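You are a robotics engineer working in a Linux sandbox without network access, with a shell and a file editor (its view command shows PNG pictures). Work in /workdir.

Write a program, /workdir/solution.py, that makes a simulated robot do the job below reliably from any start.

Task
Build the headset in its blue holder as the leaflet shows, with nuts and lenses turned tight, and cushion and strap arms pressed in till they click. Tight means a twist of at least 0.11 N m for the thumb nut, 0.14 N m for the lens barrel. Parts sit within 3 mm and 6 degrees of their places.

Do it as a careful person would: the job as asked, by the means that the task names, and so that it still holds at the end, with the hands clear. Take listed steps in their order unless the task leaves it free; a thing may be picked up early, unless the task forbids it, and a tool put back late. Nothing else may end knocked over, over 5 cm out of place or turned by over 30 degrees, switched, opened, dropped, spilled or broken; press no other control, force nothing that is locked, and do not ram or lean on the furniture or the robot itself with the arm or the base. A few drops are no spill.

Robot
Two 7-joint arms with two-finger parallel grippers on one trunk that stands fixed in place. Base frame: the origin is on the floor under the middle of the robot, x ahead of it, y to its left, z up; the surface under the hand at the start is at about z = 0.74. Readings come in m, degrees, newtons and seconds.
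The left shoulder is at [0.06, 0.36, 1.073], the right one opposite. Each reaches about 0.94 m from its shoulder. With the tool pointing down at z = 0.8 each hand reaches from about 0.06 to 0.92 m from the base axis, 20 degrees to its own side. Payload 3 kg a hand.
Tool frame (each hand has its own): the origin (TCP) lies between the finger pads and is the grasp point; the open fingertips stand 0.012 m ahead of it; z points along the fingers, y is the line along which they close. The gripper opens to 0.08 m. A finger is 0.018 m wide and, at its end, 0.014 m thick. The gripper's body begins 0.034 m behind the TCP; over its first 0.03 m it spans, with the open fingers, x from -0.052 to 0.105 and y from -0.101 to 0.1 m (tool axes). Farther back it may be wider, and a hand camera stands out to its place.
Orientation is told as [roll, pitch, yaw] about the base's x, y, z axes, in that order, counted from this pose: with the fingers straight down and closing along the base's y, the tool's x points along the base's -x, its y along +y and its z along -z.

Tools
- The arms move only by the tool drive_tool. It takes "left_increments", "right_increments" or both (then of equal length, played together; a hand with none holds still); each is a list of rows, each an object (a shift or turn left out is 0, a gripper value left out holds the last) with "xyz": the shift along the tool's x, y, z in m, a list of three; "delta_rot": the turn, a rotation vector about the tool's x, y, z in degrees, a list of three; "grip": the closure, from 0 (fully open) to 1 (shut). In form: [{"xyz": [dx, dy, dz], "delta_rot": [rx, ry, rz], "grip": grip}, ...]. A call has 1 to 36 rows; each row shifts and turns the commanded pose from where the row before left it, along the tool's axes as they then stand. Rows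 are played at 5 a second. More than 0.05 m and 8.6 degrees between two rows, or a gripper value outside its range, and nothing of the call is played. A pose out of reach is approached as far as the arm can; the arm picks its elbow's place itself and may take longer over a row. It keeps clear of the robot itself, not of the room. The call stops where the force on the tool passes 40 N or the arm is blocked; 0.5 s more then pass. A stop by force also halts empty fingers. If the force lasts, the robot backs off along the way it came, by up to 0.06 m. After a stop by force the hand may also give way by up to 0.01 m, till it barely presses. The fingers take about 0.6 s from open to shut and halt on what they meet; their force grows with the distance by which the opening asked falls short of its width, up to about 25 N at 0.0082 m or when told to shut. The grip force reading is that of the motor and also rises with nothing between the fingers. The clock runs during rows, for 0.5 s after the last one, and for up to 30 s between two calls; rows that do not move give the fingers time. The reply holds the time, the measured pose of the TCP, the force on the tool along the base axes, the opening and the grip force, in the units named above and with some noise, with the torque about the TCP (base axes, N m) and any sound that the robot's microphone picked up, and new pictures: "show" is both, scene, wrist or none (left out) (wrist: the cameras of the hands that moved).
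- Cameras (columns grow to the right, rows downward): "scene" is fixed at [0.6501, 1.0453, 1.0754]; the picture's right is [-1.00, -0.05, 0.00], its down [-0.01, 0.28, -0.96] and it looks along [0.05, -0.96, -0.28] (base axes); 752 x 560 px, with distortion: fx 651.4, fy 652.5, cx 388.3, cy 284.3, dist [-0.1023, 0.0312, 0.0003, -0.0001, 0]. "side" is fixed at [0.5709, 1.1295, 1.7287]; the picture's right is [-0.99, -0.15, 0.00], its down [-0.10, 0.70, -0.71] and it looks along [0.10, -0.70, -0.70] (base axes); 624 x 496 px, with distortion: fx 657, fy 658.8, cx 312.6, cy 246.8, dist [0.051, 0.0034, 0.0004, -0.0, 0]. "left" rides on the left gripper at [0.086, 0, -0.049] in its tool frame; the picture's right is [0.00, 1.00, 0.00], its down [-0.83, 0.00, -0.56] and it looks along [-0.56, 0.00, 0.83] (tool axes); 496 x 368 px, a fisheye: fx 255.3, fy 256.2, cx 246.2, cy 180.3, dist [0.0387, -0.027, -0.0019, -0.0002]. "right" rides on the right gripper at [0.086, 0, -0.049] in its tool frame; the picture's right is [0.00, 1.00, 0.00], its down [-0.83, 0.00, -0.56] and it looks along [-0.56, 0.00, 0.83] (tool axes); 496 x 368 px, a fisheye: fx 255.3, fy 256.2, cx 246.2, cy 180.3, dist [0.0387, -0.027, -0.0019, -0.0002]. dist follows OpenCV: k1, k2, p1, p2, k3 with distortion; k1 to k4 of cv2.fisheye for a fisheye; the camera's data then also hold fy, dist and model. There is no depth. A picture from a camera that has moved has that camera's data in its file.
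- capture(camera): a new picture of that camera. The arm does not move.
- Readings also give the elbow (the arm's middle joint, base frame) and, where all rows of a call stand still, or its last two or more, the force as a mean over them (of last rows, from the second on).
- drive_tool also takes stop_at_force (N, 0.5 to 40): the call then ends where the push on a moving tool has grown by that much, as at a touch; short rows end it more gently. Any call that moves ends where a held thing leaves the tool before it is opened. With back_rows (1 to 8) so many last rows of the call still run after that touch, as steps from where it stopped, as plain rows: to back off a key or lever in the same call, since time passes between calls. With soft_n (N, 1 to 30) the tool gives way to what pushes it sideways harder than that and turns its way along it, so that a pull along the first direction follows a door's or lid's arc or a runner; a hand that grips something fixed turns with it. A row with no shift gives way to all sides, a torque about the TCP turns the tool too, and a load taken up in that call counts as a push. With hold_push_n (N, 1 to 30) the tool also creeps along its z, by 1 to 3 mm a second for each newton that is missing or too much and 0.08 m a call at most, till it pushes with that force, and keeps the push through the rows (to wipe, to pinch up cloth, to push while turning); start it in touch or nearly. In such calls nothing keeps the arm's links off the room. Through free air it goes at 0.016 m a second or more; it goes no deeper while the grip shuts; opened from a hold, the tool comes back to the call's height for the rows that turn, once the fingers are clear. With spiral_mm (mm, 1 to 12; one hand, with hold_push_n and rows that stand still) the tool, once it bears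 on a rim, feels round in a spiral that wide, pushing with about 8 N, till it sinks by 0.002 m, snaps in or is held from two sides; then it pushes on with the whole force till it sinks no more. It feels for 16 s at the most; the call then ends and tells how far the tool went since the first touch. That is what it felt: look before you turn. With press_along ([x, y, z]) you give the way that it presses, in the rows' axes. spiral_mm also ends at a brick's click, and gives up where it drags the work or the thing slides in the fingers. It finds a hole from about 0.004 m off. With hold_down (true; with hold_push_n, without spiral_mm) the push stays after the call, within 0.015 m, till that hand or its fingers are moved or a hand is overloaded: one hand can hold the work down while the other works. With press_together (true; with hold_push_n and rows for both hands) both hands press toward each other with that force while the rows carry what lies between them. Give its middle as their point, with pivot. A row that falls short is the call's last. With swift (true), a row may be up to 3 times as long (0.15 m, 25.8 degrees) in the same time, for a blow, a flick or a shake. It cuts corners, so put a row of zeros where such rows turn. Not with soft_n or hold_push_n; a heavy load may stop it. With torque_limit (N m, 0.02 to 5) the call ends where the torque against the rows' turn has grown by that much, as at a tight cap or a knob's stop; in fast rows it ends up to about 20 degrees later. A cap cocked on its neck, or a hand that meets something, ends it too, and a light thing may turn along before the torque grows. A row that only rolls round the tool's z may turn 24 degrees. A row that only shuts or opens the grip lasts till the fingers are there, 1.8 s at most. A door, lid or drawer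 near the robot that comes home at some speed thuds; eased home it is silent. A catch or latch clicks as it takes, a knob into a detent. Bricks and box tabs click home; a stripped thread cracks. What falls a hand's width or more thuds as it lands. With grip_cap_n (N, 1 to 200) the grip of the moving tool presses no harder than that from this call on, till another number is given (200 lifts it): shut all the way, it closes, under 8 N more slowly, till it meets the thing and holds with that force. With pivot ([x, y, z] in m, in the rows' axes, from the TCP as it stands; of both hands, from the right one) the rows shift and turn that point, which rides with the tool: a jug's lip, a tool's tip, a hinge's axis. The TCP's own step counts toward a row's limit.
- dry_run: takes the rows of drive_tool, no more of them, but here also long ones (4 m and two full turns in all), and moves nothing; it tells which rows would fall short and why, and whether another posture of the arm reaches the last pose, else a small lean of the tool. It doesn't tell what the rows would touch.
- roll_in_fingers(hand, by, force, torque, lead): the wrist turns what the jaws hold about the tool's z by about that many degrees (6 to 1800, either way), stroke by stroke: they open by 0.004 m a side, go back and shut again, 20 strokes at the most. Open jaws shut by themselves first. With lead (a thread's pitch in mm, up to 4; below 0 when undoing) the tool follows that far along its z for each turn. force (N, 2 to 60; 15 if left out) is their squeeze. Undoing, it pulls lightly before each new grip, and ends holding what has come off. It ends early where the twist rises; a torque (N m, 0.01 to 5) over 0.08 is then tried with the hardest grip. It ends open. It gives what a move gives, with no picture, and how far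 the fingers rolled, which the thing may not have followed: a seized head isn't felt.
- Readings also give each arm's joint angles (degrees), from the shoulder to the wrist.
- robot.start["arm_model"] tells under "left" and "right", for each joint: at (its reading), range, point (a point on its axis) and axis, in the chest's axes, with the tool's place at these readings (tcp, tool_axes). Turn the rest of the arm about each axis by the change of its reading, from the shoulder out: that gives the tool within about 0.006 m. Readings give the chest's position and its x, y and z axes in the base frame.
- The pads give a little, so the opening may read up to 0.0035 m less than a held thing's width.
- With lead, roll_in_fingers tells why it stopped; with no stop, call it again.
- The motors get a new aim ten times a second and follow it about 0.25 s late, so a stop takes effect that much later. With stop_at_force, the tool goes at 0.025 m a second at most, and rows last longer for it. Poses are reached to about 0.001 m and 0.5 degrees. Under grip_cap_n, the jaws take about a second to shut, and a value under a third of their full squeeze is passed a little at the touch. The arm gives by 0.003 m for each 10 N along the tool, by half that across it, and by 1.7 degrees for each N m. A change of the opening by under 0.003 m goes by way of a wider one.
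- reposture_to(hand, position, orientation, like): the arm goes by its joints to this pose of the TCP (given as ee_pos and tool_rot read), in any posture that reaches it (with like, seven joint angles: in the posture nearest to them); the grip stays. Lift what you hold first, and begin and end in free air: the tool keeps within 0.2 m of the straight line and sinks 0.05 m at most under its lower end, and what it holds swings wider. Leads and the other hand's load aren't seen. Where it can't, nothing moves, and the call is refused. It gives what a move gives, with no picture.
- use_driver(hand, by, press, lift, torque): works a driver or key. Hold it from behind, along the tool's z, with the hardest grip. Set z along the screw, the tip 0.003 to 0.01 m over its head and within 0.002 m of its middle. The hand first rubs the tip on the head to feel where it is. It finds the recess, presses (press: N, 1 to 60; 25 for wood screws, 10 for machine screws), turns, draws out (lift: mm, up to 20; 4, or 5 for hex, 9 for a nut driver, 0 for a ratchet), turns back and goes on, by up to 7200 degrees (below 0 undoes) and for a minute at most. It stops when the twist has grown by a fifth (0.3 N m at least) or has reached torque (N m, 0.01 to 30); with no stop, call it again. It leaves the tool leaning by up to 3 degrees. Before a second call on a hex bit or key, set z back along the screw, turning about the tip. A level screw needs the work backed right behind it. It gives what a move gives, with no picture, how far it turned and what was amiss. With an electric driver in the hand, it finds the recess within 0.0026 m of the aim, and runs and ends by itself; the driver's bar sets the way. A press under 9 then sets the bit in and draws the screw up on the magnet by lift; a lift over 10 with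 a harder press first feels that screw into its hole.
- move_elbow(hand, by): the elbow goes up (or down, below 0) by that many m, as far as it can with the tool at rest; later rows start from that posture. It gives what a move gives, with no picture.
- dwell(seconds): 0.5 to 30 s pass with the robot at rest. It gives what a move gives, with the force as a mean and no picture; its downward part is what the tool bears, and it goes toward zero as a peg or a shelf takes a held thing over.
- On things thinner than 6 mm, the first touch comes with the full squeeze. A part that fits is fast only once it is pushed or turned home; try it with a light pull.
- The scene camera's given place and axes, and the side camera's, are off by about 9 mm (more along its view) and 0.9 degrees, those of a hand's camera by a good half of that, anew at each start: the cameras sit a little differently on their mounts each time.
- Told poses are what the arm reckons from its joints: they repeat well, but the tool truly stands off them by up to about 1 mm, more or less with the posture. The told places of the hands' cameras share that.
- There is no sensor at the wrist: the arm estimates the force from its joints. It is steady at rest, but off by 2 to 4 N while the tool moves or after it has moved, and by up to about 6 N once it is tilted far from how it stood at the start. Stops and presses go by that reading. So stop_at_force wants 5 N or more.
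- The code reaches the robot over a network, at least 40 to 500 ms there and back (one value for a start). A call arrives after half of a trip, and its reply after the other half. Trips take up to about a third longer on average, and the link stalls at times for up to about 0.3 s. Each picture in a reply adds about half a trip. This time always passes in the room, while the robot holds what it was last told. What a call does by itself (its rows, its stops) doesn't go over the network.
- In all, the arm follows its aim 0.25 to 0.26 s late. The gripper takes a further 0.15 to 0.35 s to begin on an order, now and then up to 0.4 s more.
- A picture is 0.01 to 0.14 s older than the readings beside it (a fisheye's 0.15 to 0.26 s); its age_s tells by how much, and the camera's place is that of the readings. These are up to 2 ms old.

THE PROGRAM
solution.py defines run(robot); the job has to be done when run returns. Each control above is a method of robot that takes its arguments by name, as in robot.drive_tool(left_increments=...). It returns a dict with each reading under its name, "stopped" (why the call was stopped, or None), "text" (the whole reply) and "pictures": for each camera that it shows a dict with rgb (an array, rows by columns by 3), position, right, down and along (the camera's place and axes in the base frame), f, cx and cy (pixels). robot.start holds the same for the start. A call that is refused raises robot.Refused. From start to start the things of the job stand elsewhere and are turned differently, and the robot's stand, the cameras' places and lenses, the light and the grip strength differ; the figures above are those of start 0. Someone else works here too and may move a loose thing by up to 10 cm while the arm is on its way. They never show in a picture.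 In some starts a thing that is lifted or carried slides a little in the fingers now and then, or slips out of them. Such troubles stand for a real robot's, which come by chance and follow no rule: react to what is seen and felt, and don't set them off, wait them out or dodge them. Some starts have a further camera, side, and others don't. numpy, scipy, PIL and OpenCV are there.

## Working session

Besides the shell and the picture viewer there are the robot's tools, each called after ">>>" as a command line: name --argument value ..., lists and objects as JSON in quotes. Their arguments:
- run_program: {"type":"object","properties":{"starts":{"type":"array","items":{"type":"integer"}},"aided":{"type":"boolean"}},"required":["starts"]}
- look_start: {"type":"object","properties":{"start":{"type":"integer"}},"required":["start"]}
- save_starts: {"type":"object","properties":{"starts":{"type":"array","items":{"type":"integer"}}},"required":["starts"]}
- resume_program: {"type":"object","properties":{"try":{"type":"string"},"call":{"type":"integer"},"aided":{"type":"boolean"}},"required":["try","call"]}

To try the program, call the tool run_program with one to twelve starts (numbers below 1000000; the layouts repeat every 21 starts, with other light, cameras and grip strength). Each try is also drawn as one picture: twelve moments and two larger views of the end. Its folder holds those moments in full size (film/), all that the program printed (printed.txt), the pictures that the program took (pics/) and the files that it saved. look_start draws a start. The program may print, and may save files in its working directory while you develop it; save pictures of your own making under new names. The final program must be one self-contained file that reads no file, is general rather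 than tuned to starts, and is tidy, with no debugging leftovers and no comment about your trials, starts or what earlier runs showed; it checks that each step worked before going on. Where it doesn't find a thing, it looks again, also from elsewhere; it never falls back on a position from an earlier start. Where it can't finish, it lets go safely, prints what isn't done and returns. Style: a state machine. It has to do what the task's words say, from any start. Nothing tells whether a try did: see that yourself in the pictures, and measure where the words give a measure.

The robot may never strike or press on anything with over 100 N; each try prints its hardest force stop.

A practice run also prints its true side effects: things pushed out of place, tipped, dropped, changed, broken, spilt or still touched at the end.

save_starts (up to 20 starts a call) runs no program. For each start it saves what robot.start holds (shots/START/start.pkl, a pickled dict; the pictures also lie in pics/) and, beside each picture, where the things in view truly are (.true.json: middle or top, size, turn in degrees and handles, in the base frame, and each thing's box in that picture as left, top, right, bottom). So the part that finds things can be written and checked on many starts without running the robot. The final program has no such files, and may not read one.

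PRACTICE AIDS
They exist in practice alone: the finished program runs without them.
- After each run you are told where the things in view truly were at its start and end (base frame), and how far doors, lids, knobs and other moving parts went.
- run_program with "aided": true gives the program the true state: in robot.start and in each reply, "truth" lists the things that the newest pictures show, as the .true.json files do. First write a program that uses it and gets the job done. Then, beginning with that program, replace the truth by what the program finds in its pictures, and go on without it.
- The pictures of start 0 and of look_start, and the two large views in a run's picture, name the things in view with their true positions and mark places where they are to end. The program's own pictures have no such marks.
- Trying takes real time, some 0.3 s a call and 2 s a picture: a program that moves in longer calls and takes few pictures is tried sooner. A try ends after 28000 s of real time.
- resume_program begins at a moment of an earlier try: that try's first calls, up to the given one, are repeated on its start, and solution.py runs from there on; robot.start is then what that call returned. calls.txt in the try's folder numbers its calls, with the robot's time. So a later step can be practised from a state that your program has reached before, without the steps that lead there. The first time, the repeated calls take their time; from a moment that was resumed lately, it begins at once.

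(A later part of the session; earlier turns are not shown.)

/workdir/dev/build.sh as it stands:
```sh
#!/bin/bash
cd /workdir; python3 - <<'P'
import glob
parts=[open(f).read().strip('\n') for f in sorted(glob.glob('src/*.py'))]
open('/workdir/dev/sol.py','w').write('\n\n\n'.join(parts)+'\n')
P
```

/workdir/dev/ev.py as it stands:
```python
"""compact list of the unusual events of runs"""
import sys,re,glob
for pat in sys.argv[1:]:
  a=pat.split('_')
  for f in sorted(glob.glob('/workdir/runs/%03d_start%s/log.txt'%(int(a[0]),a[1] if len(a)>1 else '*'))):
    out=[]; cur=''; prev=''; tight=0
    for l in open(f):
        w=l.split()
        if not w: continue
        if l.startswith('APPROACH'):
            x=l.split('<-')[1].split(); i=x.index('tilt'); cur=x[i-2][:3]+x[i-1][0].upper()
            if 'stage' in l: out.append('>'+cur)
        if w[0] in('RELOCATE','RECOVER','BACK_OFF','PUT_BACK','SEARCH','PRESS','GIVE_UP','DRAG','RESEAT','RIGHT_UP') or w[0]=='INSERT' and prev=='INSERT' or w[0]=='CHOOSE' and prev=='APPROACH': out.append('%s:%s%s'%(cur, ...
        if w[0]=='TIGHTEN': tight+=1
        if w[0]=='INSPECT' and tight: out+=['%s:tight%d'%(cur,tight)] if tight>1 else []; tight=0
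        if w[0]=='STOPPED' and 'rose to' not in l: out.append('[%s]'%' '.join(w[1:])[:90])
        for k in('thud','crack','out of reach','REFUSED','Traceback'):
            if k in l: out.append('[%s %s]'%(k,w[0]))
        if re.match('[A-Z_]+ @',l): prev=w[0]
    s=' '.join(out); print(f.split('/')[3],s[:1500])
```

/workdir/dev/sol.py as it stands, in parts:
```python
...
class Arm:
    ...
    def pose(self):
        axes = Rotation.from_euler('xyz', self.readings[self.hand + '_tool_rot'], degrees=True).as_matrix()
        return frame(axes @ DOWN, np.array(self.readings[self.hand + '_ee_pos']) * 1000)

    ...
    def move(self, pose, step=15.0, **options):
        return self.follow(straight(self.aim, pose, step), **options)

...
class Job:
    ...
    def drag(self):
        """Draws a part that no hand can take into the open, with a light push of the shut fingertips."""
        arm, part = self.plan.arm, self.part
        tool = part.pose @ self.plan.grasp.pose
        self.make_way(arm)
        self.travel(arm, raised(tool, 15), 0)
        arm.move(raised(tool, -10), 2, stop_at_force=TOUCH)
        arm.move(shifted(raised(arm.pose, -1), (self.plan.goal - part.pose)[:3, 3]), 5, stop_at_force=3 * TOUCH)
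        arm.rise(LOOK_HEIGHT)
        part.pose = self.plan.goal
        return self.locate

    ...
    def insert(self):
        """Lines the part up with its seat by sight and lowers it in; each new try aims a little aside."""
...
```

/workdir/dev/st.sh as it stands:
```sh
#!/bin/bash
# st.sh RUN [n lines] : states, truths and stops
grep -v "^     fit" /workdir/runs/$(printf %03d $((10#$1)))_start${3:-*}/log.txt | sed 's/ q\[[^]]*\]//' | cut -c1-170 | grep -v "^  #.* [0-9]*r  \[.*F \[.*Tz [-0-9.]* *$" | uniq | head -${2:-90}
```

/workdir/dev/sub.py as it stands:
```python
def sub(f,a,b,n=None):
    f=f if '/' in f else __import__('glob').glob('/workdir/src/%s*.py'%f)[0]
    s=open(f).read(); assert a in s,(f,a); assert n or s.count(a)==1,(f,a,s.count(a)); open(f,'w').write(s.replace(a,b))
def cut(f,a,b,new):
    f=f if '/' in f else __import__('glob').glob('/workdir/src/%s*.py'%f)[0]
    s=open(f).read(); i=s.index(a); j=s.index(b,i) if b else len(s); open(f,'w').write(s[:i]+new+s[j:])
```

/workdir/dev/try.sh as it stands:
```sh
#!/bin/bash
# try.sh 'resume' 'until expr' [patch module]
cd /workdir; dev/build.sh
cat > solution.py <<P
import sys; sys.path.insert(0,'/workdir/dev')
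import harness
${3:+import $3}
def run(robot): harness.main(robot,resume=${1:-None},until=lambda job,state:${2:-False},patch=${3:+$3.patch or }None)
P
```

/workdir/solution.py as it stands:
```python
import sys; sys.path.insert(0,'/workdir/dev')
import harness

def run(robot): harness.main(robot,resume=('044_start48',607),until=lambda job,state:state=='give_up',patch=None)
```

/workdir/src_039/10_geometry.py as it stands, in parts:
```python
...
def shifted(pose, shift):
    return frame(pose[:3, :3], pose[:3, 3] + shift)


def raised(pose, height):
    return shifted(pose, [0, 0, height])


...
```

```bash
cd /workdir && cat src/00_head.py src/50_arm.py
```

```text
"""Builds the headset in its holder with two arms and their hand cameras.

The parts are found and lined up by laying the edges of their models on the pictures. A state machine
(Job) takes the places in the order of the leaflet: it fetches a part, lowers it into its seat, screws
or clicks it home where that is needed, and looks whether it sits there before it goes on.

Lengths are in millimetres and angles in degrees. A pose is a 4 x 4 matrix.
"""
import collections
import contextlib
import functools
import itertools
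import math

import cv2
import numpy as np
from scipy import ndimage, optimize, spatial, special
from scipy.spatial.transform import Rotation
from scipy.stats import qmc
# ---------------------------------------------------------------- the arms

MOUNT = frame(np.stack([(0, 1, 0), unit(np.array([-0.8267, 0, -0.5626])), unit(np.array([-0.5626, 0, 0.8267]))], 1),
              [86, 0, -49])
WRIST = 207.0
WIDEST = 80.0
STILL = {'xyz': [0, 0, 0]}
RESTING_JOINTS = [-29, 12, 0, 108, 0, 60, -29]


class Dropped(Exception):
    """The part has left the fingers."""


class Blocked(Exception):
    """An arm did not get where it was sent, or its order was refused."""


def swing_and_twist(pose):
    """A tool's attitude as the lean of its axis from straight down, and the turn before that lean."""
    axis = np.cross([0, 0, -1.0], pose[:3, 2])
    swing = unit(axis) * math.degrees(math.atan2(np.linalg.norm(axis), -pose[2, 2]))
    return swing, yaw_of(turn(swing).T @ pose[:3, :3] @ DOWN)


def attitude(swing, twist):
    return turn(swing) @ turn([0, 0, twist]) @ DOWN


def closure(opening):
    return float(np.clip(1 - opening / WIDEST, 0, 1))


def straight(start, end, step, turn_step=6.0):
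    """Poses along the straight way between two poses, without the first."""
    spin = turn_of(start[:3, :3].T @ end[:3, :3])
    count = max(1, math.ceil(distance(start, end) / step), math.ceil(np.linalg.norm(spin) / turn_step))
    return [frame(start[:3, :3] @ turn(spin * s), start[:3, 3] * (1 - s) + end[:3, 3] * s)
            for s in np.arange(1, count + 1) / count]


def row_between(start, end):
    step = six_of(inverse(start) @ end)
    return {'xyz': (step[:3] / 1000).tolist(), 'delta_rot': step[3:].tolist()}


def rolls(angle):
    """Rows that roll a tool about its own axis and let it come to rest."""
    count = math.ceil(abs(angle) / 23.5)
    return [{'delta_rot': [0, 0, angle / count]} for _ in range(count)] + [STILL]


class Arm:
    """One arm with its gripper and camera. Both arms share the newest readings.

    The joints stick and slip by a few tenths of a millimetre. So rows count from the aim, the
    pose that the arm is held to, which follows the readings only in part.
    """

    def __init__(self, robot, hand, readings):
        self.robot, self.hand, self.readings = robot, hand, readings
        self.side = 1 if hand == 'left' else -1
        self.shoulder = np.array(readings['chest position']) * 1000 + [60, self.side * 360, 0]
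        self.rest = frame(DOWN, [600, self.side * 660, 1020])
        self.mount, self.covers = MOUNT, ()
        self.aim = self.pose
        self.clicked = self.loaded = False

    @property
    def pose(self):
        axes = Rotation.from_euler('xyz', self.readings[self.hand + '_tool_rot'], degrees=True).as_matrix()
        return frame(axes @ DOWN, np.array(self.readings[self.hand + '_ee_pos']) * 1000)

    @property
    def width(self):
        return self.readings[self.hand + '_width'] * 1000

    @property
    def tangled(self):
        """Whether the shoulder has swung round toward the end of its range."""
        return abs(self.readings[self.hand + '_joint angles'][0]) > 100

    def spare_reach(self, pose):
        """How much farther the wrist could be from the shoulder."""
        way = self.shoulder - apply(pose, [0, 0, -WRIST])
        along = way @ pose[:3, 2]
        return 719 - math.hypot(along, math.sqrt(max(way @ way - along * along, 0)) - 88)

    def spare_bend(self, pose):
        """How much farther, roughly, the wrist could bend the tool outward."""
        x, y, z = apply(pose, [0, 0, -WRIST]) - self.shoulder
        outward = math.degrees(math.asin(pose[:2, 2] @ unit([x, y])))
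        return 0.136 * math.hypot(x, y) + 0.095 * z - 0.94 * outward - 8.5

    def twist(self, pose):
        """The tool's turn about its axis, and how far that is from the middle of the wrist's range."""
        x, y, _ = apply(pose, [0, 0, -WRIST]) - self.shoulder
        middle = math.degrees(math.atan2(y, x)) - self.side * 45
        off = wrap(swing_and_twist(pose)[1] - middle)
        return middle + off, off

    def spare_twist(self, pose):
        return 164 - abs(self.twist(pose)[1])

    def arc(self, start, end, finer):
        """Poses from one pose to another, so many to a row, that keep the wrist in its range and on a straight way."""
        swings = np.array([swing_and_twist(pose)[0] for pose in (start, end)])
        twists = np.array([self.twist(pose)[0] for pose in (start, end)])
        wrists = np.array([apply(pose, [0, 0, -WRIST]) for pose in (start, end)])
        turning = abs(twists[1] - twists[0]) + np.linalg.norm(swings[1] - swings[0])
        count = max(1, math.ceil((distance(start, end) + 1.5 * np.linalg.norm(swings[1] - swings[0])) / 35),
                    math.ceil(turning / 7.5))
        poses = []
        for s in np.linspace(0, 1, finer * count + 1):
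            mix = np.array([1 - s, s])
            axes = attitude(mix @ swings, mix @ twists)
            x, y, _ = mix @ wrists + WRIST * axes[:, 2]
            poses.append(frame(axes, [x, y, mix @ [start[2, 3], end[2, 3]]]))
        return poses

    def call(self, control, **arguments):
        try:
            reply = getattr(self.robot, control)(**arguments)
        except self.robot.Refused as refusal:
            raise Blocked() from refusal
        self.readings.update(reply)
        self.clicked |= 'snap' in reply['text'] or 'click' in reply['text']
        self.aim = self.pose
        return reply

    def drive(self, rows, **options):
        """Plays rows; tells why they stopped short, or None."""
        for first in range(0, len(rows), 36):
            aim = self.aim
            reply = self.call('drive_tool', **{self.hand + '_increments': rows[first:first + 36]}, **options)
            if self.loaded and (self.width < 0.5 or 'left the' in str(reply['stopped'])):
                self.loaded = False
                raise Dropped()
            if reply['stopped'] or 'out of reach' in reply['text']:
                return reply['stopped'] or 'out of reach'
            for row in rows[first:first + 36]:
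                aim = aim @ motion(np.r_[np.array(row.get('xyz', NOWHERE)) * 1000, row.get('delta_rot', NOWHERE)])
            error = six_of(inverse(aim) @ self.pose)
            self.aim = aim @ motion(0.4 * error) if np.abs(error).max() < 1.3 else aim
        return None

    def settle(self):
        """Takes the drift of a long way out of the aim. The tool has to be in free air."""
        error = six_of(inverse(self.aim) @ self.pose)
        self.aim = self.aim @ motion(error - np.clip(error, -0.5, 0.5))

    def follow(self, poses, grips=None, **options):
        """Goes through the poses, with new openings at some."""
        rows = [row_between(a, b) for a, b in itertools.pairwise([self.aim] + poses)] + [dict(STILL)]
        for index, opening in (grips or {}).items():
            rows[index]['grip'] = closure(opening)
        return self.drive(rows, **options)

    def move(self, pose, step=15.0, **options):
        return self.follow(straight(self.aim, pose, step), **options)

    def rise(self, height):
        """Goes straight up, and toward the shoulder where the arm is too short for that."""
        pose = raised(self.pose, height)
        inward = unit((self.shoulder - pose[:3, 3]) * [1, 1, 0])
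        return self.move(shifted(pose, inward * max(0, 3 - self.spare_reach(pose))))

    def untangle(self):
        """Goes up, and by the joints into the posture of rest."""
        self.rise(self.rest[2, 3] - self.pose[2, 3])
        self.call('reposture_to', hand=self.hand, position=(self.rest[:3, 3] / 1000).tolist(), orientation=[0, 0, 0],
                  like=RESTING_JOINTS)

    def set_opening(self, opening):
        self.loaded = False
        self.drive([{'grip': closure(opening)}, STILL])

    def stroke(self, start, opening, angle=0.0, squeeze=None):
        """Opens and winds back to a pose on the same axis; then grips and rolls forward by an angle."""
        wind = self.twist(self.aim)[0] - self.twist(start)[0]
        rows = [{'grip': closure(opening)}, row_between(self.aim, start @ placed(yaw=-wind))] + rolls(wind)
        if angle:
            rows += [{'grip': closure(squeeze)}, STILL] + rolls(angle)
        return self.drive(rows)

    def view(self, picture):
        told = Rotation.from_matrix(np.stack([picture[axis] for axis in ('right', 'down', 'along')], 1))
        return View(picture, frame(told.as_matrix() @ MOUNT[:3, :3].T, self.pose[:3, 3]), self.mount, self.width, self.covers)

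    def look(self):
        return self.view(self.robot.capture(camera=self.hand)['pictures'][self.hand])

    def viewpoint(self, target, yaw, tilt, gap):
        """The tool's pose that has the target in the middle of the picture, a gap from the camera."""
        axes = turn([0, 0, yaw]) @ turn([0, tilt, 0]) @ DOWN
        return frame(axes, target - axes @ apply(MOUNT, [0, 0, gap]))


def calibrate(arm, views, shape, guess):
    """Sets the camera's true mount from views of one thing on the bench; gives that thing's pose, or None."""
    pose, doubt = guess, np.array([8, 8, 8, 0.6, 0.6, 2])
    wobble = np.diag(np.array([0.3, 0.3, 0.3, 0.06, 0.06, 0.06]) ** 2)
    for share in 1, 0.6, 0.35, 0.15, 0.15:
        seen = []
        for view in views:
            view.remount(arm.mount)
            fit = max((align(view, [(shape, pose)], pose, doubt * k) for k in {share, 0.15}), key=lambda fit: fit.support)
            if fit.support > (0.3 if share > 0.5 else 0.5):
                weight = np.linalg.inv(np.linalg.inv(fit.information + 1e-3 * np.eye(6)) + wobble) * fit.support ** 2 * 2
                seen.append((view.tool, inverse(view.camera) @ fit.change @ pose, np.linalg.cholesky(weight).T))
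        if len(seen) < 3 and share < 0.5:
            return None
        level = levelled(pose, BENCH_Z)

        def errors(x):
            mount, back = MOUNT @ motion(x[:6]), inverse(level @ motion(x[6:]))
            return np.concatenate([root @ six_of(back @ tool @ mount @ there) for tool, there, root in seen]
                                  + [x / [6, 6, 10, 0.7, 0.7, 0.7, 20, 20, 0.4, 0.08, 0.08, 5]])

        x = optimize.least_squares(errors, np.zeros(12), loss='soft_l1', f_scale=2.0).x
        arm.mount, pose = MOUNT @ motion(x[:6]), level @ motion(x[6:])
    for view in views:
        view.remount(arm.mount)
    return levelled(pose, BENCH_Z)
```

```bash
cd /workdir && cat > /tmp/e.py <<'E'
import sys; sys.path.insert(0,'/workdir/dev')
from sub import *
sub('70',"""        arm.move(shifted(raised(arm.pose, -1), (self.plan.goal - part.pose)[:3, 3]), 5, stop_at_force=3 * TOUCH)
""","""        down = -UP @ arm.pose[:3, :3]
        arm.move(shifted(arm.pose, (self.plan.goal - part.pose)[:3, 3]), 2.5, hold_push_n=TOUCH, press_along=down.tolist())
""")
E
python3 /tmp/e.py; grep -n "^UP\|^UP,\|UP *=" src/10_geometry.py; dev/try.sh "('044_start48',607)" "state=='give_up'"
```

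```text
(no output)
```

>>> resume_program --try "044_start48" --call 607 --aided true

```text
start 48: the program ran to its end; ended at 1783 s after 9 calls; force stops 0; side effects: hs arm0 is still touched; picture: runs/051_start48/film.png
truly, at the start (base frame, m): main board middle [0.751, 0.325, 0.746], turned -87.0 degrees; flat battery middle [0.738, 0.502, 0.745], turned 138.0 degrees; cooling fan middle [0.605, 0.411, 0.745], turned 136.0 degrees; screen carrier middle [0.841, 0.291, 0.749], turned -80.0 degrees; visor housing middle [0.837, -0.296, 0.757], turned -101.0 degrees; camera module middle [0.654, 0.231, 0.748], turned 157.0 degrees; eye screen middle [0.59, 0.328, 0.745], turned 7.0 degrees; camera module middle [0.852, 0.425, 0.748], turned -45.0 degrees; eye screen middle [0.583, 0.173, 0.745], turned 152.0 degrees; thumb nut middle [0.585, -0.382, 0.748], turned -146.0 degrees; lens barrel middle [0.642, -0.098, 0.751], turned -100.0 degrees; strap arm middle [0.586, 0.039, 0.745], turned 87.0 degrees; thumb nut middle [0.557, -0.282, 0.748], turned -123.0 degrees; lens barrel middle [0.567, -0.226, 0.751], turned -94.0 degrees; strap arm middle [0.646, 0.098, 0.745], turned -89.0 degrees; face cushion middle [0.69, -0.24, 0.767], turned -85.0 degrees
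truly, at the end (base frame, m): visor housing middle [0.76, 0.051, 0.779], turned -89.0 degrees; thumb nut middle [0.76, 0.124, 0.796], turned -179.0 degrees; lens barrel middle [0.767, 0.083, 0.797], turned 95.0 degrees; strap arm middle [0.672, 0.025, 0.745], turned 46.0 degrees; thumb nut middle [0.689, -0.12, 0.748], turned -97.0 degrees; lens barrel middle [0.768, 0.019, 0.797], turned -120.0 degrees; strap arm middle [0.759, 0.15, 0.833], turned -90.0 degrees; face cushion middle [0.76, 0.051, 0.818], turned -90.0 degrees; front cover middle [0.76, 0.051, 0.775], turned -89.0 degrees; leaflet middle [1.04, 0.097, 0.873], turned -77.0 degrees
Traceback (most recent call last):
  File "/workdir/dev/harness.py", line 97, in main
    state=job.step(getattr(job,state))
  File "/workdir/dev/sol.py", line 1660, in step
    return state()
  File "/workdir/dev/sol.py", line 1987, in drag
    down = -UP @ arm.pose[:3, :3]
           ^^^
TypeError: bad operand type for unary -: 'tuple'

done ['left strap arm'] calls 616 real 43
```

```bash
cd /workdir && dev/st.sh 51 40
```

```text
resumed ('044_start48', 607) examine
EXAMINE @607
      TRUE strap arm [0.672, 0.026, 0.745] yaw 144.0 tilt 90 [0.74, 0.751]
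     TUMBLED [610, 612, 614] strap arm merit 0.45 NEAR [672.6 26.3 745.4] yaw 88 tilt 0 flat
       badge 0.67
CHOOSE @614
DRAG @614
  #616 1783s L 14r saf=8.0 [671.7 25.3 765.7] [0.0 19.9 -180.0] w0.0 F [0.4 -0.7 -0.5] Tz 0.23 STOP 11 force
Traceback (most recent call last):
  File "/workdir/dev/harness.py", line 97, in main
    state=job.step(getattr(job,state))
  File "/workdir/dev/sol.py", line 1660, in step
    return state()
  File "/workdir/dev/sol.py", line 1987, in drag
    down = -UP @ arm.pose[:3, :3]
           ^^^
TypeError: bad operand type for unary -: 'tuple'
```

```bash
cd /workdir && cat > /tmp/e.py <<'E'
import sys; sys.path.insert(0,'/workdir/dev')
from sub import *
sub('70',"down = -UP @ arm.pose[:3, :3]","down = -arm.pose[2, :3]")
E
python3 /tmp/e.py; dev/try.sh "('044_start48',607)" "state=='give_up'"
```

```text
(no output)
```

>>> resume_program --try "044_start48" --call 607 --aided true

```text
start 48: the program ran to its end; ended at 1929 s after 55 calls; force stops 0; side effects: none; picture: runs/052_start48/film.png
truly, at the start (base frame, m): main board middle [0.751, 0.325, 0.746], turned -87.0 degrees; flat battery middle [0.738, 0.502, 0.745], turned 138.0 degrees; cooling fan middle [0.605, 0.411, 0.745], turned 136.0 degrees; screen carrier middle [0.841, 0.291, 0.749], turned -80.0 degrees; visor housing middle [0.837, -0.296, 0.757], turned -101.0 degrees; camera module middle [0.654, 0.231, 0.748], turned 157.0 degrees; eye screen middle [0.59, 0.328, 0.745], turned 7.0 degrees; camera module middle [0.852, 0.425, 0.748], turned -45.0 degrees; eye screen middle [0.583, 0.173, 0.745], turned 152.0 degrees; thumb nut middle [0.585, -0.382, 0.748], turned -146.0 degrees; lens barrel middle [0.642, -0.098, 0.751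], turned -100.0 degrees; strap arm middle [0.586, 0.039, 0.745], turned 87.0 degrees; thumb nut middle [0.557, -0.282, 0.748], turned -123.0 degrees; lens barrel middle [0.567, -0.226, 0.751], turned -94.0 degrees; strap arm middle [0.646, 0.098, 0.745], turned -89.0 degrees; face cushion middle [0.69, -0.24, 0.767], turned -85.0 degrees
truly, at the end (base frame, m): visor housing middle [0.76, 0.05, 0.779], turned -89.0 degrees; thumb nut middle [0.759, 0.123, 0.796], turned -179.0 degrees; lens barrel middle [0.767, 0.082, 0.797], turned 95.0 degrees; strap arm middle [0.761, -0.05, 0.833], turned 90.0 degrees; thumb nut middle [0.689, -0.12, 0.748], turned -97.0 degrees; lens barrel middle [0.767, 0.018, 0.797], turned -119.0 degrees; strap arm middle [0.759, 0.149, 0.833], turned -90.0 degrees; face cushion middle [0.76, 0.05, 0.818], turned -90.0 degrees
The headset is built.
done ['right strap arm'] calls 662 real 139
```

```bash
cd /workdir && dev/st.sh 52 30
```

```text
resumed ('044_start48', 607) examine
EXAMINE @607
      TRUE strap arm [0.672, 0.026, 0.745] yaw 144.0 tilt 90 [0.74, 0.751]
     TUMBLED [610, 612, 614] strap arm merit 0.46 NEAR [672.4 26.1 745.4] yaw 88 tilt 0 flat
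       badge 0.65
CHOOSE @614
DRAG @614
  #616 1782s L 14r saf=8.0 [671.5 25.5 765.6] [-0.1 20.0 179.7] w0.0 F [0.0 -0.1 0.0] Tz 0.15 STOP 11 force
  #617 1789s L 29r hold_push_n=8.0 [603.4 26.4 765.5] [-0.1 20.2 179.9] w0.0 F [3.3 -1.4 6.7] Tz 0.13 
LOCATE @618
      TRUE strap arm [0.605, 0.027, 0.745] yaw 87.0 tilt 90 [0.74, 0.751]
     TUMBLED [620, 622, 624] strap arm merit 0.48 FAR [605.0 26.9 745.4] yaw 87 tilt 0 flat
       badge 0.71
EXAMINE @624
      TRUE strap arm [0.605, 0.027, 0.745] yaw 87.0 tilt 90 [0.74, 0.751]
     TUMBLED [626, 628, 630] strap arm merit 0.42 NEAR [604.9 26.5 745.4] yaw 88 tilt 0 flat
       badge 0.82
CHOOSE @630
APPROACH @630 right strap arm <- strap arm left tilt 40 stage cost 2.3 open 38.5 [604.9 26.8 740.0 87.6 0.0] 
      TRUE strap arm [0.605, 0.027, 0.745] yaw 87.0 tilt 90 [0.74, 0.751]
PICK @632
  #634 1871s L 7r saf=8.0 [603.2 -4.7 758.2] [0.1 39.8 -92.4] w38.6 F [1.8 1.3 2.4] Tz 0.01 
      TRUE strap arm [0.604, 0.027, 0.746] yaw -146.0 tilt 90 [0.74, 0.751]
SET_DOWN @636
  #638 1878s L 8r saf=8.0 [589.7 -42.1 758.2] pg[0.07 -0.36 -0.18 0.08 0.09 0.07] w24.0 F [1.3 1.2 2.1] Tz 0.00 
CHOOSE @641
APPROACH @641 right strap arm <- strap arm right tilt 45 final cost 0.6 open 38.5 [589.6 -10.1 740.0 90.1 0.0] 
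      TRUE strap arm [0.589, -0.011, 0.745] yaw 90.0 tilt 90 [0.74, 0.751]
PICK @644
  #646 1899s R 7r saf=8.0 [589.8 11.0 757.6] [-0.7 44.7 89.8] w38.9 F [1.5 -3.2 1.2] Tz 0.00 
```

```bash
cd /workdir && dev/try.sh None False && cp dev/sol.py dev/sol_053.py
```

```text
(no output)
```

>>> run_program --starts '[70,71,72,73,74,75,76,77]'

```text
start 70: the program ran to its end; ended at 1004 s after 437 calls; force stops 0; side effects: none; picture: runs/053_start70/film.png
truly, at the start (base frame, m): main board middle [0.716, 0.271, 0.746], turned -86.0 degrees; flat battery middle [0.827, 0.194, 0.745], turned -45.0 degrees; cooling fan middle [0.609, 0.513, 0.745], turned 127.0 degrees; screen carrier middle [0.798, 0.367, 0.749], turned -87.0 degrees; visor housing middle [0.91, -0.32, 0.757], turned 26.0 degrees; camera module middle [0.671, 0.463, 0.748], turned -144.0 degrees; eye screen middle [0.632, 0.172, 0.745], turned 148.0 degrees; camera module middle [0.675, 0.423, 0.748], turned 161.0 degrees; eye screen middle [0.616, 0.434, 0.745], turned 21.0 degrees; thumb nut middle [0.705, -0.348, 0.748], turned 143.0 degrees; lens barrel middle [0.884, -0.035, 0.751], turned 168.0 degrees; strap arm middle [0.567, 0.165, 0.745], turned 89.0 degrees; thumb nut middle [0.872, -0.107, 0.748], turned 121.0 degrees; lens barrel middle [0.581, -0.439, 0.751], turned -134.0 degrees; strap arm middle [0.615, 0.054, 0.745], turned -87.0 degrees; face cushion middle [0.636, -0.193, 0.767], turned -65.0 degrees
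truly, at the end (base frame, m): main board middle [0.767, 0.05, 0.762], turned -90.0 degrees; flat battery middle [0.766, 0.09, 0.763], turned 91.0 degrees; cooling fan middle [0.767, 0.011, 0.763], turned 91.0 degrees; screen carrier middle [0.767, 0.05, 0.767], turned -90.0 degrees; visor housing middle [0.76, 0.05, 0.779], turned -90.0 degrees; camera module middle [0.727, 0.003, 0.76], turned -179.0 degrees; eye screen middle [0.768, 0.082, 0.778], turned 91.0 degrees; camera module middle [0.727, 0.097, 0.76], turned -90.0 degrees; eye screen middle [0.769, 0.019, 0.778], turned 1.0 degrees; thumb nut middle [0.76, 0.123, 0.796], turned -23.0 degrees; lens barrel middle [0.767, 0.082, 0.797], turned 49.0 degrees; strap arm middle [0.76, 0.15, 0.833], turned -89.0 degrees; thumb nut middle [0.761, -0.023, 0.796], turned 170.0 degrees; lens barrel middle [0.768, 0.018, 0.797], turned 93.0 degrees; strap arm middle [0.761, -0.049, 0.833], turned 90.0 degrees; face cushion middle [0.76, 0.05, 0.818], turned -90.0 degrees
The headset is built.
done ['right strap arm'] calls 437 real 824

start 71: the program ran to its end; ended at 1114 s after 415 calls; force stops 0; side effects: none; picture: runs/053_start71/film.png
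truly, at the start (base frame, m): main board middle [0.739, 0.405, 0.746], turned -81.0 degrees; flat battery middle [0.78, 0.274, 0.745], turned -129.0 degrees; cooling fan middle [0.623, 0.485, 0.745], turned -20.0 degrees; screen carrier middle [0.939, 0.378, 0.749], turned 96.0 degrees; visor housing middle [0.851, -0.192, 0.757], turned 99.0 degrees; camera module middle [0.641, 0.182, 0.748], turned -94.0 degrees; eye screen middle [0.574, 0.308, 0.745], turned -180.0 degrees; camera module middle [0.578, 0.209, 0.748], turned -177.0 degrees; eye screen middle [0.657, 0.313, 0.745], turned -81.0 degrees; thumb nut middle [0.597, -0.285, 0.748], turned 103.0 degrees; lens barrel middle [0.558, -0.048, 0.751], turned 112.0 degrees; strap arm middle [0.549, 0.092, 0.745], turned 95.0 degrees; thumb nut middle [0.574, -0.179, 0.748], turned -83.0 degrees; lens barrel middle [0.714, -0.056, 0.751], turned 126.0 degrees; strap arm middle [0.628, 0.077, 0.745], turned -88.0 degrees; face cushion middle [0.711, -0.204, 0.767], turned -89.0 degrees
truly, at the end (base frame, m): main board middle [0.767, 0.1, 0.762], turned -89.0 degrees; flat battery middle [0.767, 0.139, 0.763], turned -89.0 degrees; cooling fan middle [0.767, 0.061, 0.763], turned -179.0 degrees; screen carrier middle [0.767, 0.1, 0.767], turned -89.0 degrees; visor housing middle [0.76, 0.099, 0.779], turned -89.0 degrees; camera module middle [0.728, 0.052, 0.76], turned -89.0 degrees; eye screen middle [0.768, 0.068, 0.778], turned -179.0 degrees; camera module middle [0.726, 0.146, 0.76], turned 1.0 degrees; eye screen middle [0.768, 0.132, 0.778], turned -89.0 degrees; thumb nut middle [0.761, 0.026, 0.796], turned -23.0 degrees; lens barrel middle [0.767, 0.131, 0.797], turned -6.0 degrees;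 strap arm middle [0.758, 0.199, 0.833], turned -90.0 degrees; thumb nut middle [0.759, 0.172, 0.796], turned 147.0 degrees; lens barrel middle [0.768, 0.067, 0.797], turned -53.0 degrees; strap arm middle [0.762, 0.0, 0.833], turned 91.0 degrees; face cushion middle [0.76, 0.099, 0.818], turned -89.0 degrees
The headset is built.
done ['right strap arm'] calls 415 real 922

start 72: the program ran to its end; ended at 985 s after 391 calls; force stops 0; side effects: none; picture: runs/053_start72/film.png
truly, at the start (base frame, m): main board middle [0.663, 0.23, 0.746], turned 89.0 degrees; flat battery middle [0.725, 0.433, 0.745], turned 58.0 degrees; cooling fan middle [0.577, 0.225, 0.745], turned 89.0 degrees; screen carrier middle [0.825, 0.311, 0.749], turned 27.0 degrees; visor housing middle [0.845, -0.216, 0.757], turned 108.0 degrees; camera module middle [0.547, 0.486, 0.748], turned -65.0 degrees; eye screen middle [0.889, 0.198, 0.745], turned 179.0 degrees; camera module middle [0.762, 0.181, 0.748], turned 114.0 degrees; eye screen middle [0.619, 0.422, 0.745], turned -89.0 degrees; thumb nut middle [0.683, -0.058, 0.748], turned -117.0 degrees; lens barrel middle [0.586, -0.391, 0.751], turned 94.0 degrees; strap arm middle [0.599, 0.049, 0.745], turned 92.0 degrees; thumb nut middle [0.551, -0.066, 0.748], turned 37.0 degrees; lens barrel middle [0.582, -0.213, 0.751], turned 151.0 degrees; strap arm middle [0.654, 0.047, 0.745], turned -94.0 degrees; face cushion middle [0.682, -0.233, 0.767], turned -90.0 degrees
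truly, at the end (base frame, m): main board middle [0.767, 0.051, 0.762], turned -90.0 degrees; flat battery middle [0.768, 0.09, 0.763], turned 90.0 degrees; cooling fan middle [0.767, 0.012, 0.763], turned 90.0 degrees; screen carrier middle [0.767, 0.051, 0.767], turned -90.0 degrees; visor housing middle [0.761, 0.05, 0.779], turned -90.0 degrees; camera module middle [0.727, 0.098, 0.76], turned 90.0 degrees; eye screen middle [0.768, 0.019, 0.778], turned 90.0 degrees; camera module middle [0.728, 0.004, 0.76], turned 0.0 degrees; eye screen middle [0.768, 0.083, 0.778], turned -180.0 degrees; thumb nut middle [0.761, -0.023, 0.796], turned -104.0 degrees; lens barrel middle [0.768, 0.018, 0.797], turned -39.0 degrees; strap arm middle [0.761, 0.149, 0.833], turned -90.0 degrees; thumb nut middle [0.761, 0.123, 0.796], turned -90.0 degrees; lens barrel middle [0.768, 0.082, 0.797], turned 32.0 degrees; strap arm middle [0.761, -0.05, 0.833], turned 91.0 degrees; face cushion middle [0.761, 0.05, 0.818], turned -90.0 degrees
The headset is built.
done ['right strap arm'] calls 391 real 821

start 73: the program ran to its end; ended at 1190 s after 483 calls; force stops 0; side effects: none; picture: runs/053_start73/film.png
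truly, at the start (base frame, m): main board middle [0.778, 0.155, 0.746], turned 80.0 degrees; flat battery middle [0.57, 0.148, 0.745], turned -77.0 degrees; cooling fan middle [0.652, 0.27, 0.745], turned 164.0 degrees; screen carrier middle [0.879, 0.313, 0.749], turned 171.0 degrees; visor housing middle [0.907, -0.366, 0.757], turned 173.0 degrees; camera module middle [0.548, -0.02, 0.748], turned -125.0 degrees; eye screen middle [0.717, 0.439, 0.745], turned -128.0 degrees; camera module middle [0.73, 0.312, 0.748], turned -27.0 degrees; eye screen middle [0.57, 0.238, 0.745], turned 80.0 degrees; thumb nut middle [0.722, -0.213, 0.748], turned 5.0 degrees; lens barrel middle [0.82, -0.246, 0.751], turned -72.0 degrees; strap arm middle [0.588, -0.079, 0.745], turned 90.0 degrees; thumb nut middle [0.535, -0.301, 0.748], turned 86.0 degrees; lens barrel middle [0.623, -0.289, 0.751], turned -63.0 degrees; strap arm middle [0.64, -0.025, 0.745], turned -88.0 degrees; face cushion middle [0.657, -0.439, 0.767], turned 45.0 degrees
truly, at the end (base frame, m): main board middle [0.767, -0.05, 0.762], turned -89.0 degrees; flat battery middle [0.766, -0.012, 0.763], turned -89.0 degrees; cooling fan middle [0.767, -0.09, 0.763], turned 90.0 degrees; screen carrier middle [0.767, -0.05, 0.767], turned -89.0 degrees; visor housing middle [0.76, -0.05, 0.779], turned -89.0 degrees; camera module middle [0.726, -0.003, 0.76], turned 90.0 degrees; eye screen middle [0.768, -0.082, 0.778], turned 91.0 degrees; camera module middle [0.727, -0.097, 0.76], turned -180.0 degrees; eye screen middle [0.767, -0.019, 0.778], turned 91.0 degrees; thumb nut middle [0.76, 0.023, 0.796], turned -136.0 degrees; lens barrel middle [0.767, -0.082, 0.797], turned -86.0 degrees;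 strap arm middle [0.761, -0.149, 0.833], turned 90.0 degrees; thumb nut middle [0.761, -0.123, 0.796], turned 123.0 degrees; lens barrel middle [0.767, -0.018, 0.797], turned -1.0 degrees; strap arm middle [0.759, 0.05, 0.833], turned -89.0 degrees; face cushion middle [0.76, -0.05, 0.818], turned -90.0 degrees
The headset is built.
done ['right strap arm'] calls 483 real 995

start 74: the program ran to its end; ended at 1450 s after 495 calls; force stops 0; side effects: none; picture: runs/053_start74/film.png
truly, at the start (base frame, m): main board middle [0.623, 0.303, 0.746], turned 178.0 degrees; flat battery middle [0.682, 0.196, 0.745], turned 105.0 degrees; cooling fan middle [0.594, 0.439, 0.745], turned 83.0 degrees; screen carrier middle [0.874, 0.374, 0.749], turned -176.0 degrees; visor housing middle [0.858, -0.378, 0.757], turned 2.0 degrees; camera module middle [0.78, 0.288, 0.748], turned 65.0 degrees; eye screen middle [0.748, 0.462, 0.745], turned 90.0 degrees; camera module middle [0.522, 0.099, 0.748], turned -64.0 degrees; eye screen middle [0.577, 0.173, 0.745], turned 86.0 degrees; thumb nut middle [0.872, -0.061, 0.748], turned -94.0 degrees; lens barrel middle [0.565, -0.257, 0.751], turned -163.0 degrees; strap arm middle [0.577, 0.026, 0.745], turned 105.0 degrees; thumb nut middle [0.653, -0.444, 0.748], turned 13.0 degrees; lens barrel middle [0.619, -0.526, 0.751], turned 81.0 degrees; strap arm middle [0.646, 0.09, 0.745], turned -88.0 degrees; face cushion middle [0.745, -0.232, 0.767], turned 164.0 degrees
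truly, at the end (base frame, m): main board middle [0.766, -0.001, 0.762], turned -89.0 degrees; flat battery middle [0.766, 0.038, 0.763], turned 91.0 degrees; cooling fan middle [0.767, -0.04, 0.763], turned -89.0 degrees; screen carrier middle [0.767, -0.001, 0.767], turned -89.0 degrees; visor housing middle [0.76, 0.0, 0.779], turned -89.0 degrees; camera module middle [0.726, 0.046, 0.76], turned 1.0 degrees; eye screen middle [0.768, -0.033, 0.778], turned -89.0 degrees; camera module middle [0.728, -0.048, 0.76], turned -179.0 degrees; eye screen middle [0.767, 0.031, 0.778], turned -179.0 degrees; thumb nut middle [0.759, 0.073, 0.796], turned 141.0 degrees; lens barrel middle [0.767, 0.032, 0.797], turned 78.0 degrees; strap arm middle [0.759, 0.099, 0.833], turned -89.0 degrees; thumb nut middle [0.761, -0.073, 0.796], turned 80.0 degrees; lens barrel middle [0.768, -0.032, 0.797], turned 129.0 degrees; strap arm middle [0.761, -0.1, 0.833], turned 91.0 degrees; face cushion middle [0.76, 0.0, 0.818], turned -89.0 degrees
The headset is built.
done ['right strap arm'] calls 495 real 1222

start 75: the program ran to its end; ended at 993 s after 425 calls; force stops 0; side effects: none; picture: runs/053_start75/film.png
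truly, at the start (base frame, m): main board middle [0.721, 0.134, 0.746], turned -9.0 degrees; flat battery middle [0.586, 0.087, 0.745], turned 148.0 degrees; cooling fan middle [0.658, 0.272, 0.745], turned -168.0 degrees; screen carrier middle [0.89, 0.28, 0.749], turned 27.0 degrees; visor housing middle [0.932, -0.403, 0.757], turned 7.0 degrees; camera module middle [0.863, 0.042, 0.748], turned -126.0 degrees; eye screen middle [0.749, 0.351, 0.745], turned -73.0 degrees; camera module middle [0.574, 0.265, 0.748], turned 15.0 degrees; eye screen middle [0.565, 0.373, 0.745], turned -13.0 degrees; thumb nut middle [0.603, -0.17, 0.748], turned -143.0 degrees; lens barrel middle [0.604, -0.396, 0.751], turned 156.0 degrees; strap arm middle [0.556, -0.022, 0.745], turned 91.0 degrees; thumb nut middle [0.544, -0.323, 0.748], turned -1.0 degrees; lens barrel middle [0.629, -0.527, 0.751], turned 105.0 degrees; strap arm middle [0.662, -0.042, 0.745], turned -107.0 degrees; face cushion middle [0.741, -0.272, 0.767], turned -95.0 degrees
truly, at the end (base frame, m): main board middle [0.767, -0.05, 0.762], turned -89.0 degrees; flat battery middle [0.766, -0.011, 0.763], turned 91.0 degrees; cooling fan middle [0.768, -0.089, 0.763], turned -179.0 degrees; screen carrier middle [0.766, -0.05, 0.767], turned -89.0 degrees; visor housing middle [0.761, -0.05, 0.779], turned -89.0 degrees; camera module middle [0.727, -0.098, 0.76], turned -90.0 degrees; eye screen middle [0.768, -0.082, 0.778], turned -179.0 degrees; camera module middle [0.726, -0.004, 0.76], turned -89.0 degrees; eye screen middle [0.767, -0.019, 0.778], turned -89.0 degrees; thumb nut middle [0.76, 0.023, 0.796], turned 93.0 degrees; lens barrel middle [0.768, -0.082, 0.797], turned -158.0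 degrees; strap arm middle [0.76, 0.05, 0.833], turned -89.0 degrees; thumb nut middle [0.761, -0.123, 0.796], turned 55.0 degrees; lens barrel middle [0.767, -0.018, 0.797], turned 167.0 degrees; strap arm middle [0.762, -0.149, 0.833], turned 90.0 degrees; face cushion middle [0.761, -0.05, 0.818], turned -90.0 degrees
The headset is built.
done ['right strap arm'] calls 425 real 813

start 76: the program ran to its end; ended at 1123 s after 413 calls; force stops 0; side effects: none; picture: runs/053_start76/film.png
truly, at the start (base frame, m): main board middle [0.77, 0.353, 0.746], turned -82.0 degrees; flat battery middle [0.647, 0.173, 0.745], turned -153.0 degrees; cooling fan middle [0.673, 0.426, 0.745], turned 166.0 degrees; screen carrier middle [0.878, 0.304, 0.749], turned 98.0 degrees; visor housing middle [0.896, -0.306, 0.757], turned 162.0 degrees; camera module middle [0.627, 0.366, 0.748], turned 172.0 degrees; eye screen middle [0.59, 0.248, 0.745], turned 74.0 degrees; camera module middle [0.556, 0.415, 0.748], turned 101.0 degrees; eye screen middle [0.682, 0.247, 0.745], turned -60.0 degrees; thumb nut middle [0.588, -0.138, 0.748], turned 87.0 degrees; lens barrel middle [0.576, -0.069, 0.751], turned 46.0 degrees; strap arm middle [0.562, 0.066, 0.745], turned 97.0 degrees; thumb nut middle [0.589, -0.406, 0.748], turned 170.0 degrees; lens barrel middle [0.541, -0.236, 0.751], turned 139.0 degrees; strap arm middle [0.667, -0.056, 0.745], turned -104.0 degrees; face cushion middle [0.687, -0.237, 0.767], turned 79.0 degrees
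truly, at the end (base frame, m): main board middle [0.766, 0.051, 0.762], turned -90.0 degrees; flat battery middle [0.767, 0.09, 0.763], turned -90.0 degrees; cooling fan middle [0.766, 0.012, 0.763], turned 0.0 degrees; screen carrier middle [0.767, 0.051, 0.767], turned -90.0 degrees; visor housing middle [0.761, 0.051, 0.779], turned -90.0 degrees; camera module middle [0.727, 0.098, 0.76], turned -90.0 degrees; eye screen middle [0.767, 0.02, 0.778], turned 0.0 degrees; camera module middle [0.727, 0.004, 0.76], turned 0.0 degrees; eye screen middle [0.768, 0.083, 0.778], turned -90.0 degrees; thumb nut middle [0.76, 0.124, 0.796], turned -61.0 degrees; lens barrel middle [0.767, 0.083, 0.797], turned -74.0 degrees; strap arm middle [0.76, 0.15, 0.833], turned -90.0 degrees; thumb nut middle [0.761, -0.022, 0.796], turned -167.0 degrees; lens barrel middle [0.768, 0.019, 0.797], turned 4.0 degrees; strap arm middle [0.761, -0.049, 0.833], turned 90.0 degrees; face cushion middle [0.761, 0.051, 0.818], turned -90.0 degrees
The headset is built.
done ['right strap arm'] calls 413 real 927

start 77: the program ran to its end; ended at 1718 s after 678 calls; force stops 0; side effects: none; picture: runs/053_start77/film.png
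truly, at the start (base frame, m): main board middle [0.787, 0.157, 0.746], turned -68.0 degrees; flat battery middle [0.622, 0.179, 0.745], turned -20.0 degrees; cooling fan middle [0.556, 0.303, 0.745], turned -65.0 degrees; screen carrier middle [0.783, 0.367, 0.749], turned 39.0 degrees; visor housing middle [0.871, -0.332, 0.757], turned -90.0 degrees; camera module middle [0.88, 0.133, 0.748], turned -131.0 degrees; eye screen middle [0.661, 0.259, 0.745], turned 87.0 degrees; camera module middle [0.555, -0.089, 0.748], turned -178.0 degrees; eye screen middle [0.62, 0.382, 0.745], turned 57.0 degrees; thumb nut middle [0.57, -0.304, 0.748], turned 2.0 degrees; lens barrel middle [0.601, -0.181, 0.751], turned 152.0 degrees; strap arm middle [0.585, -0.002, 0.745], turned 109.0 degrees; thumb nut middle [0.543, -0.513, 0.748], turned -31.0 degrees; lens barrel middle [0.712, -0.221, 0.751], turned -27.0 degrees; strap arm middle [0.663, -0.005, 0.745], turned -86.0 degrees; face cushion middle [0.656, -0.397, 0.767], turned -98.0 degrees
truly, at the end (base frame, m): main board middle [0.765, -0.05, 0.762], turned -91.0 degrees; flat battery middle [0.766, -0.012, 0.763], turned 89.0 degrees; cooling fan middle [0.765, -0.09, 0.763], turned 179.0 degrees; screen carrier middle [0.766, -0.05, 0.767], turned -91.0 degrees; visor housing middle [0.76, -0.05, 0.779], turned -91.0 degrees; camera module middle [0.726, -0.097, 0.76], turned -91.0 degrees; eye screen middle [0.768, -0.019, 0.778], turned 89.0 degrees; camera module middle [0.727, -0.003, 0.76], turned 89.0 degrees; eye screen middle [0.767, -0.082, 0.778], turned -91.0 degrees; thumb nut middle [0.761, 0.023, 0.796], turned -140.0 degrees; lens barrel middle [0.601, -0.181, 0.751], turned 152.0 degrees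; strap arm middle [0.585, -0.002, 0.745], turned 109.0 degrees; thumb nut middle [0.57, -0.55, 0.747], turned 90.0 degrees; lens barrel middle [0.712, -0.221, 0.751], turned -27.0 degrees; strap arm middle [0.668, 0.11, 0.745], turned -150.0 degrees; face cushion middle [0.656, -0.397, 0.767], turned -98.0 degrees
Giving up: too many tries to fetch the right thumb nut.
Not fitted: right thumb nut, left lens barrel, right lens barrel, face cushion, left strap arm, right strap arm.
done ['left thumb nut'] calls 678 real 1298
```

```bash
cd /workdir; for r in runs/053_*; do echo $r $(grep -c "heard: snap" $r/log.txt) $(grep -c "STOPPED the twist at the wrist rose to the torque" $r/log.txt); done; python3 dev/ev.py 53 | cut -c1-220 | head -70
```

```text
runs/053_start70 3 4
runs/053_start71 3 4
runs/053_start72 3 4
runs/053_start73 3 4
runs/053_start74 3 4
runs/053_start75 3 4
runs/053_start76 3 4
runs/053_start77 0 1
053_start70 >barR >armR >batL >houR >nutR [stopped in row 20 (left hand): the held thing left the tool; the commanded pose is now the] >nutR >barR
053_start71 >armR >carL >houR >nutR cusR:press@369
053_start72 >armR >houR >barR cusR:press@345
053_start73 >armR modL:relocate@68 >fanL >carL carR:insert@188 carR:insert@193 carR:insert@198 carR:insert@203 carR:put_back@204 >scrL >houR >nutR nutL:tight2 cusR:press@436
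053_start74 >nutR modL:search@69 modL:search@96 >carL [stopped in row 28 (left hand): the held thing left the tool; the commanded pose is now the] >barR >armL >armL
053_start75 >armR >modL modL:relocate@67 boaL:choose@86 >fanL >scrL >houR cusR:press@365 >armL
053_start76 modL:relocate@60 >carL >houR cusR:press@344 >armL >armR
053_start77 >armL >modL >scrL >nutR [stopped in row 9 (right hand): the held thing left the tool; the commanded pose is now the] nutR:recover@280 >nutR >nutR nutR:choose@312 >nutR nutR:relocate@319 >nutR >nutR >nutR >nut
```

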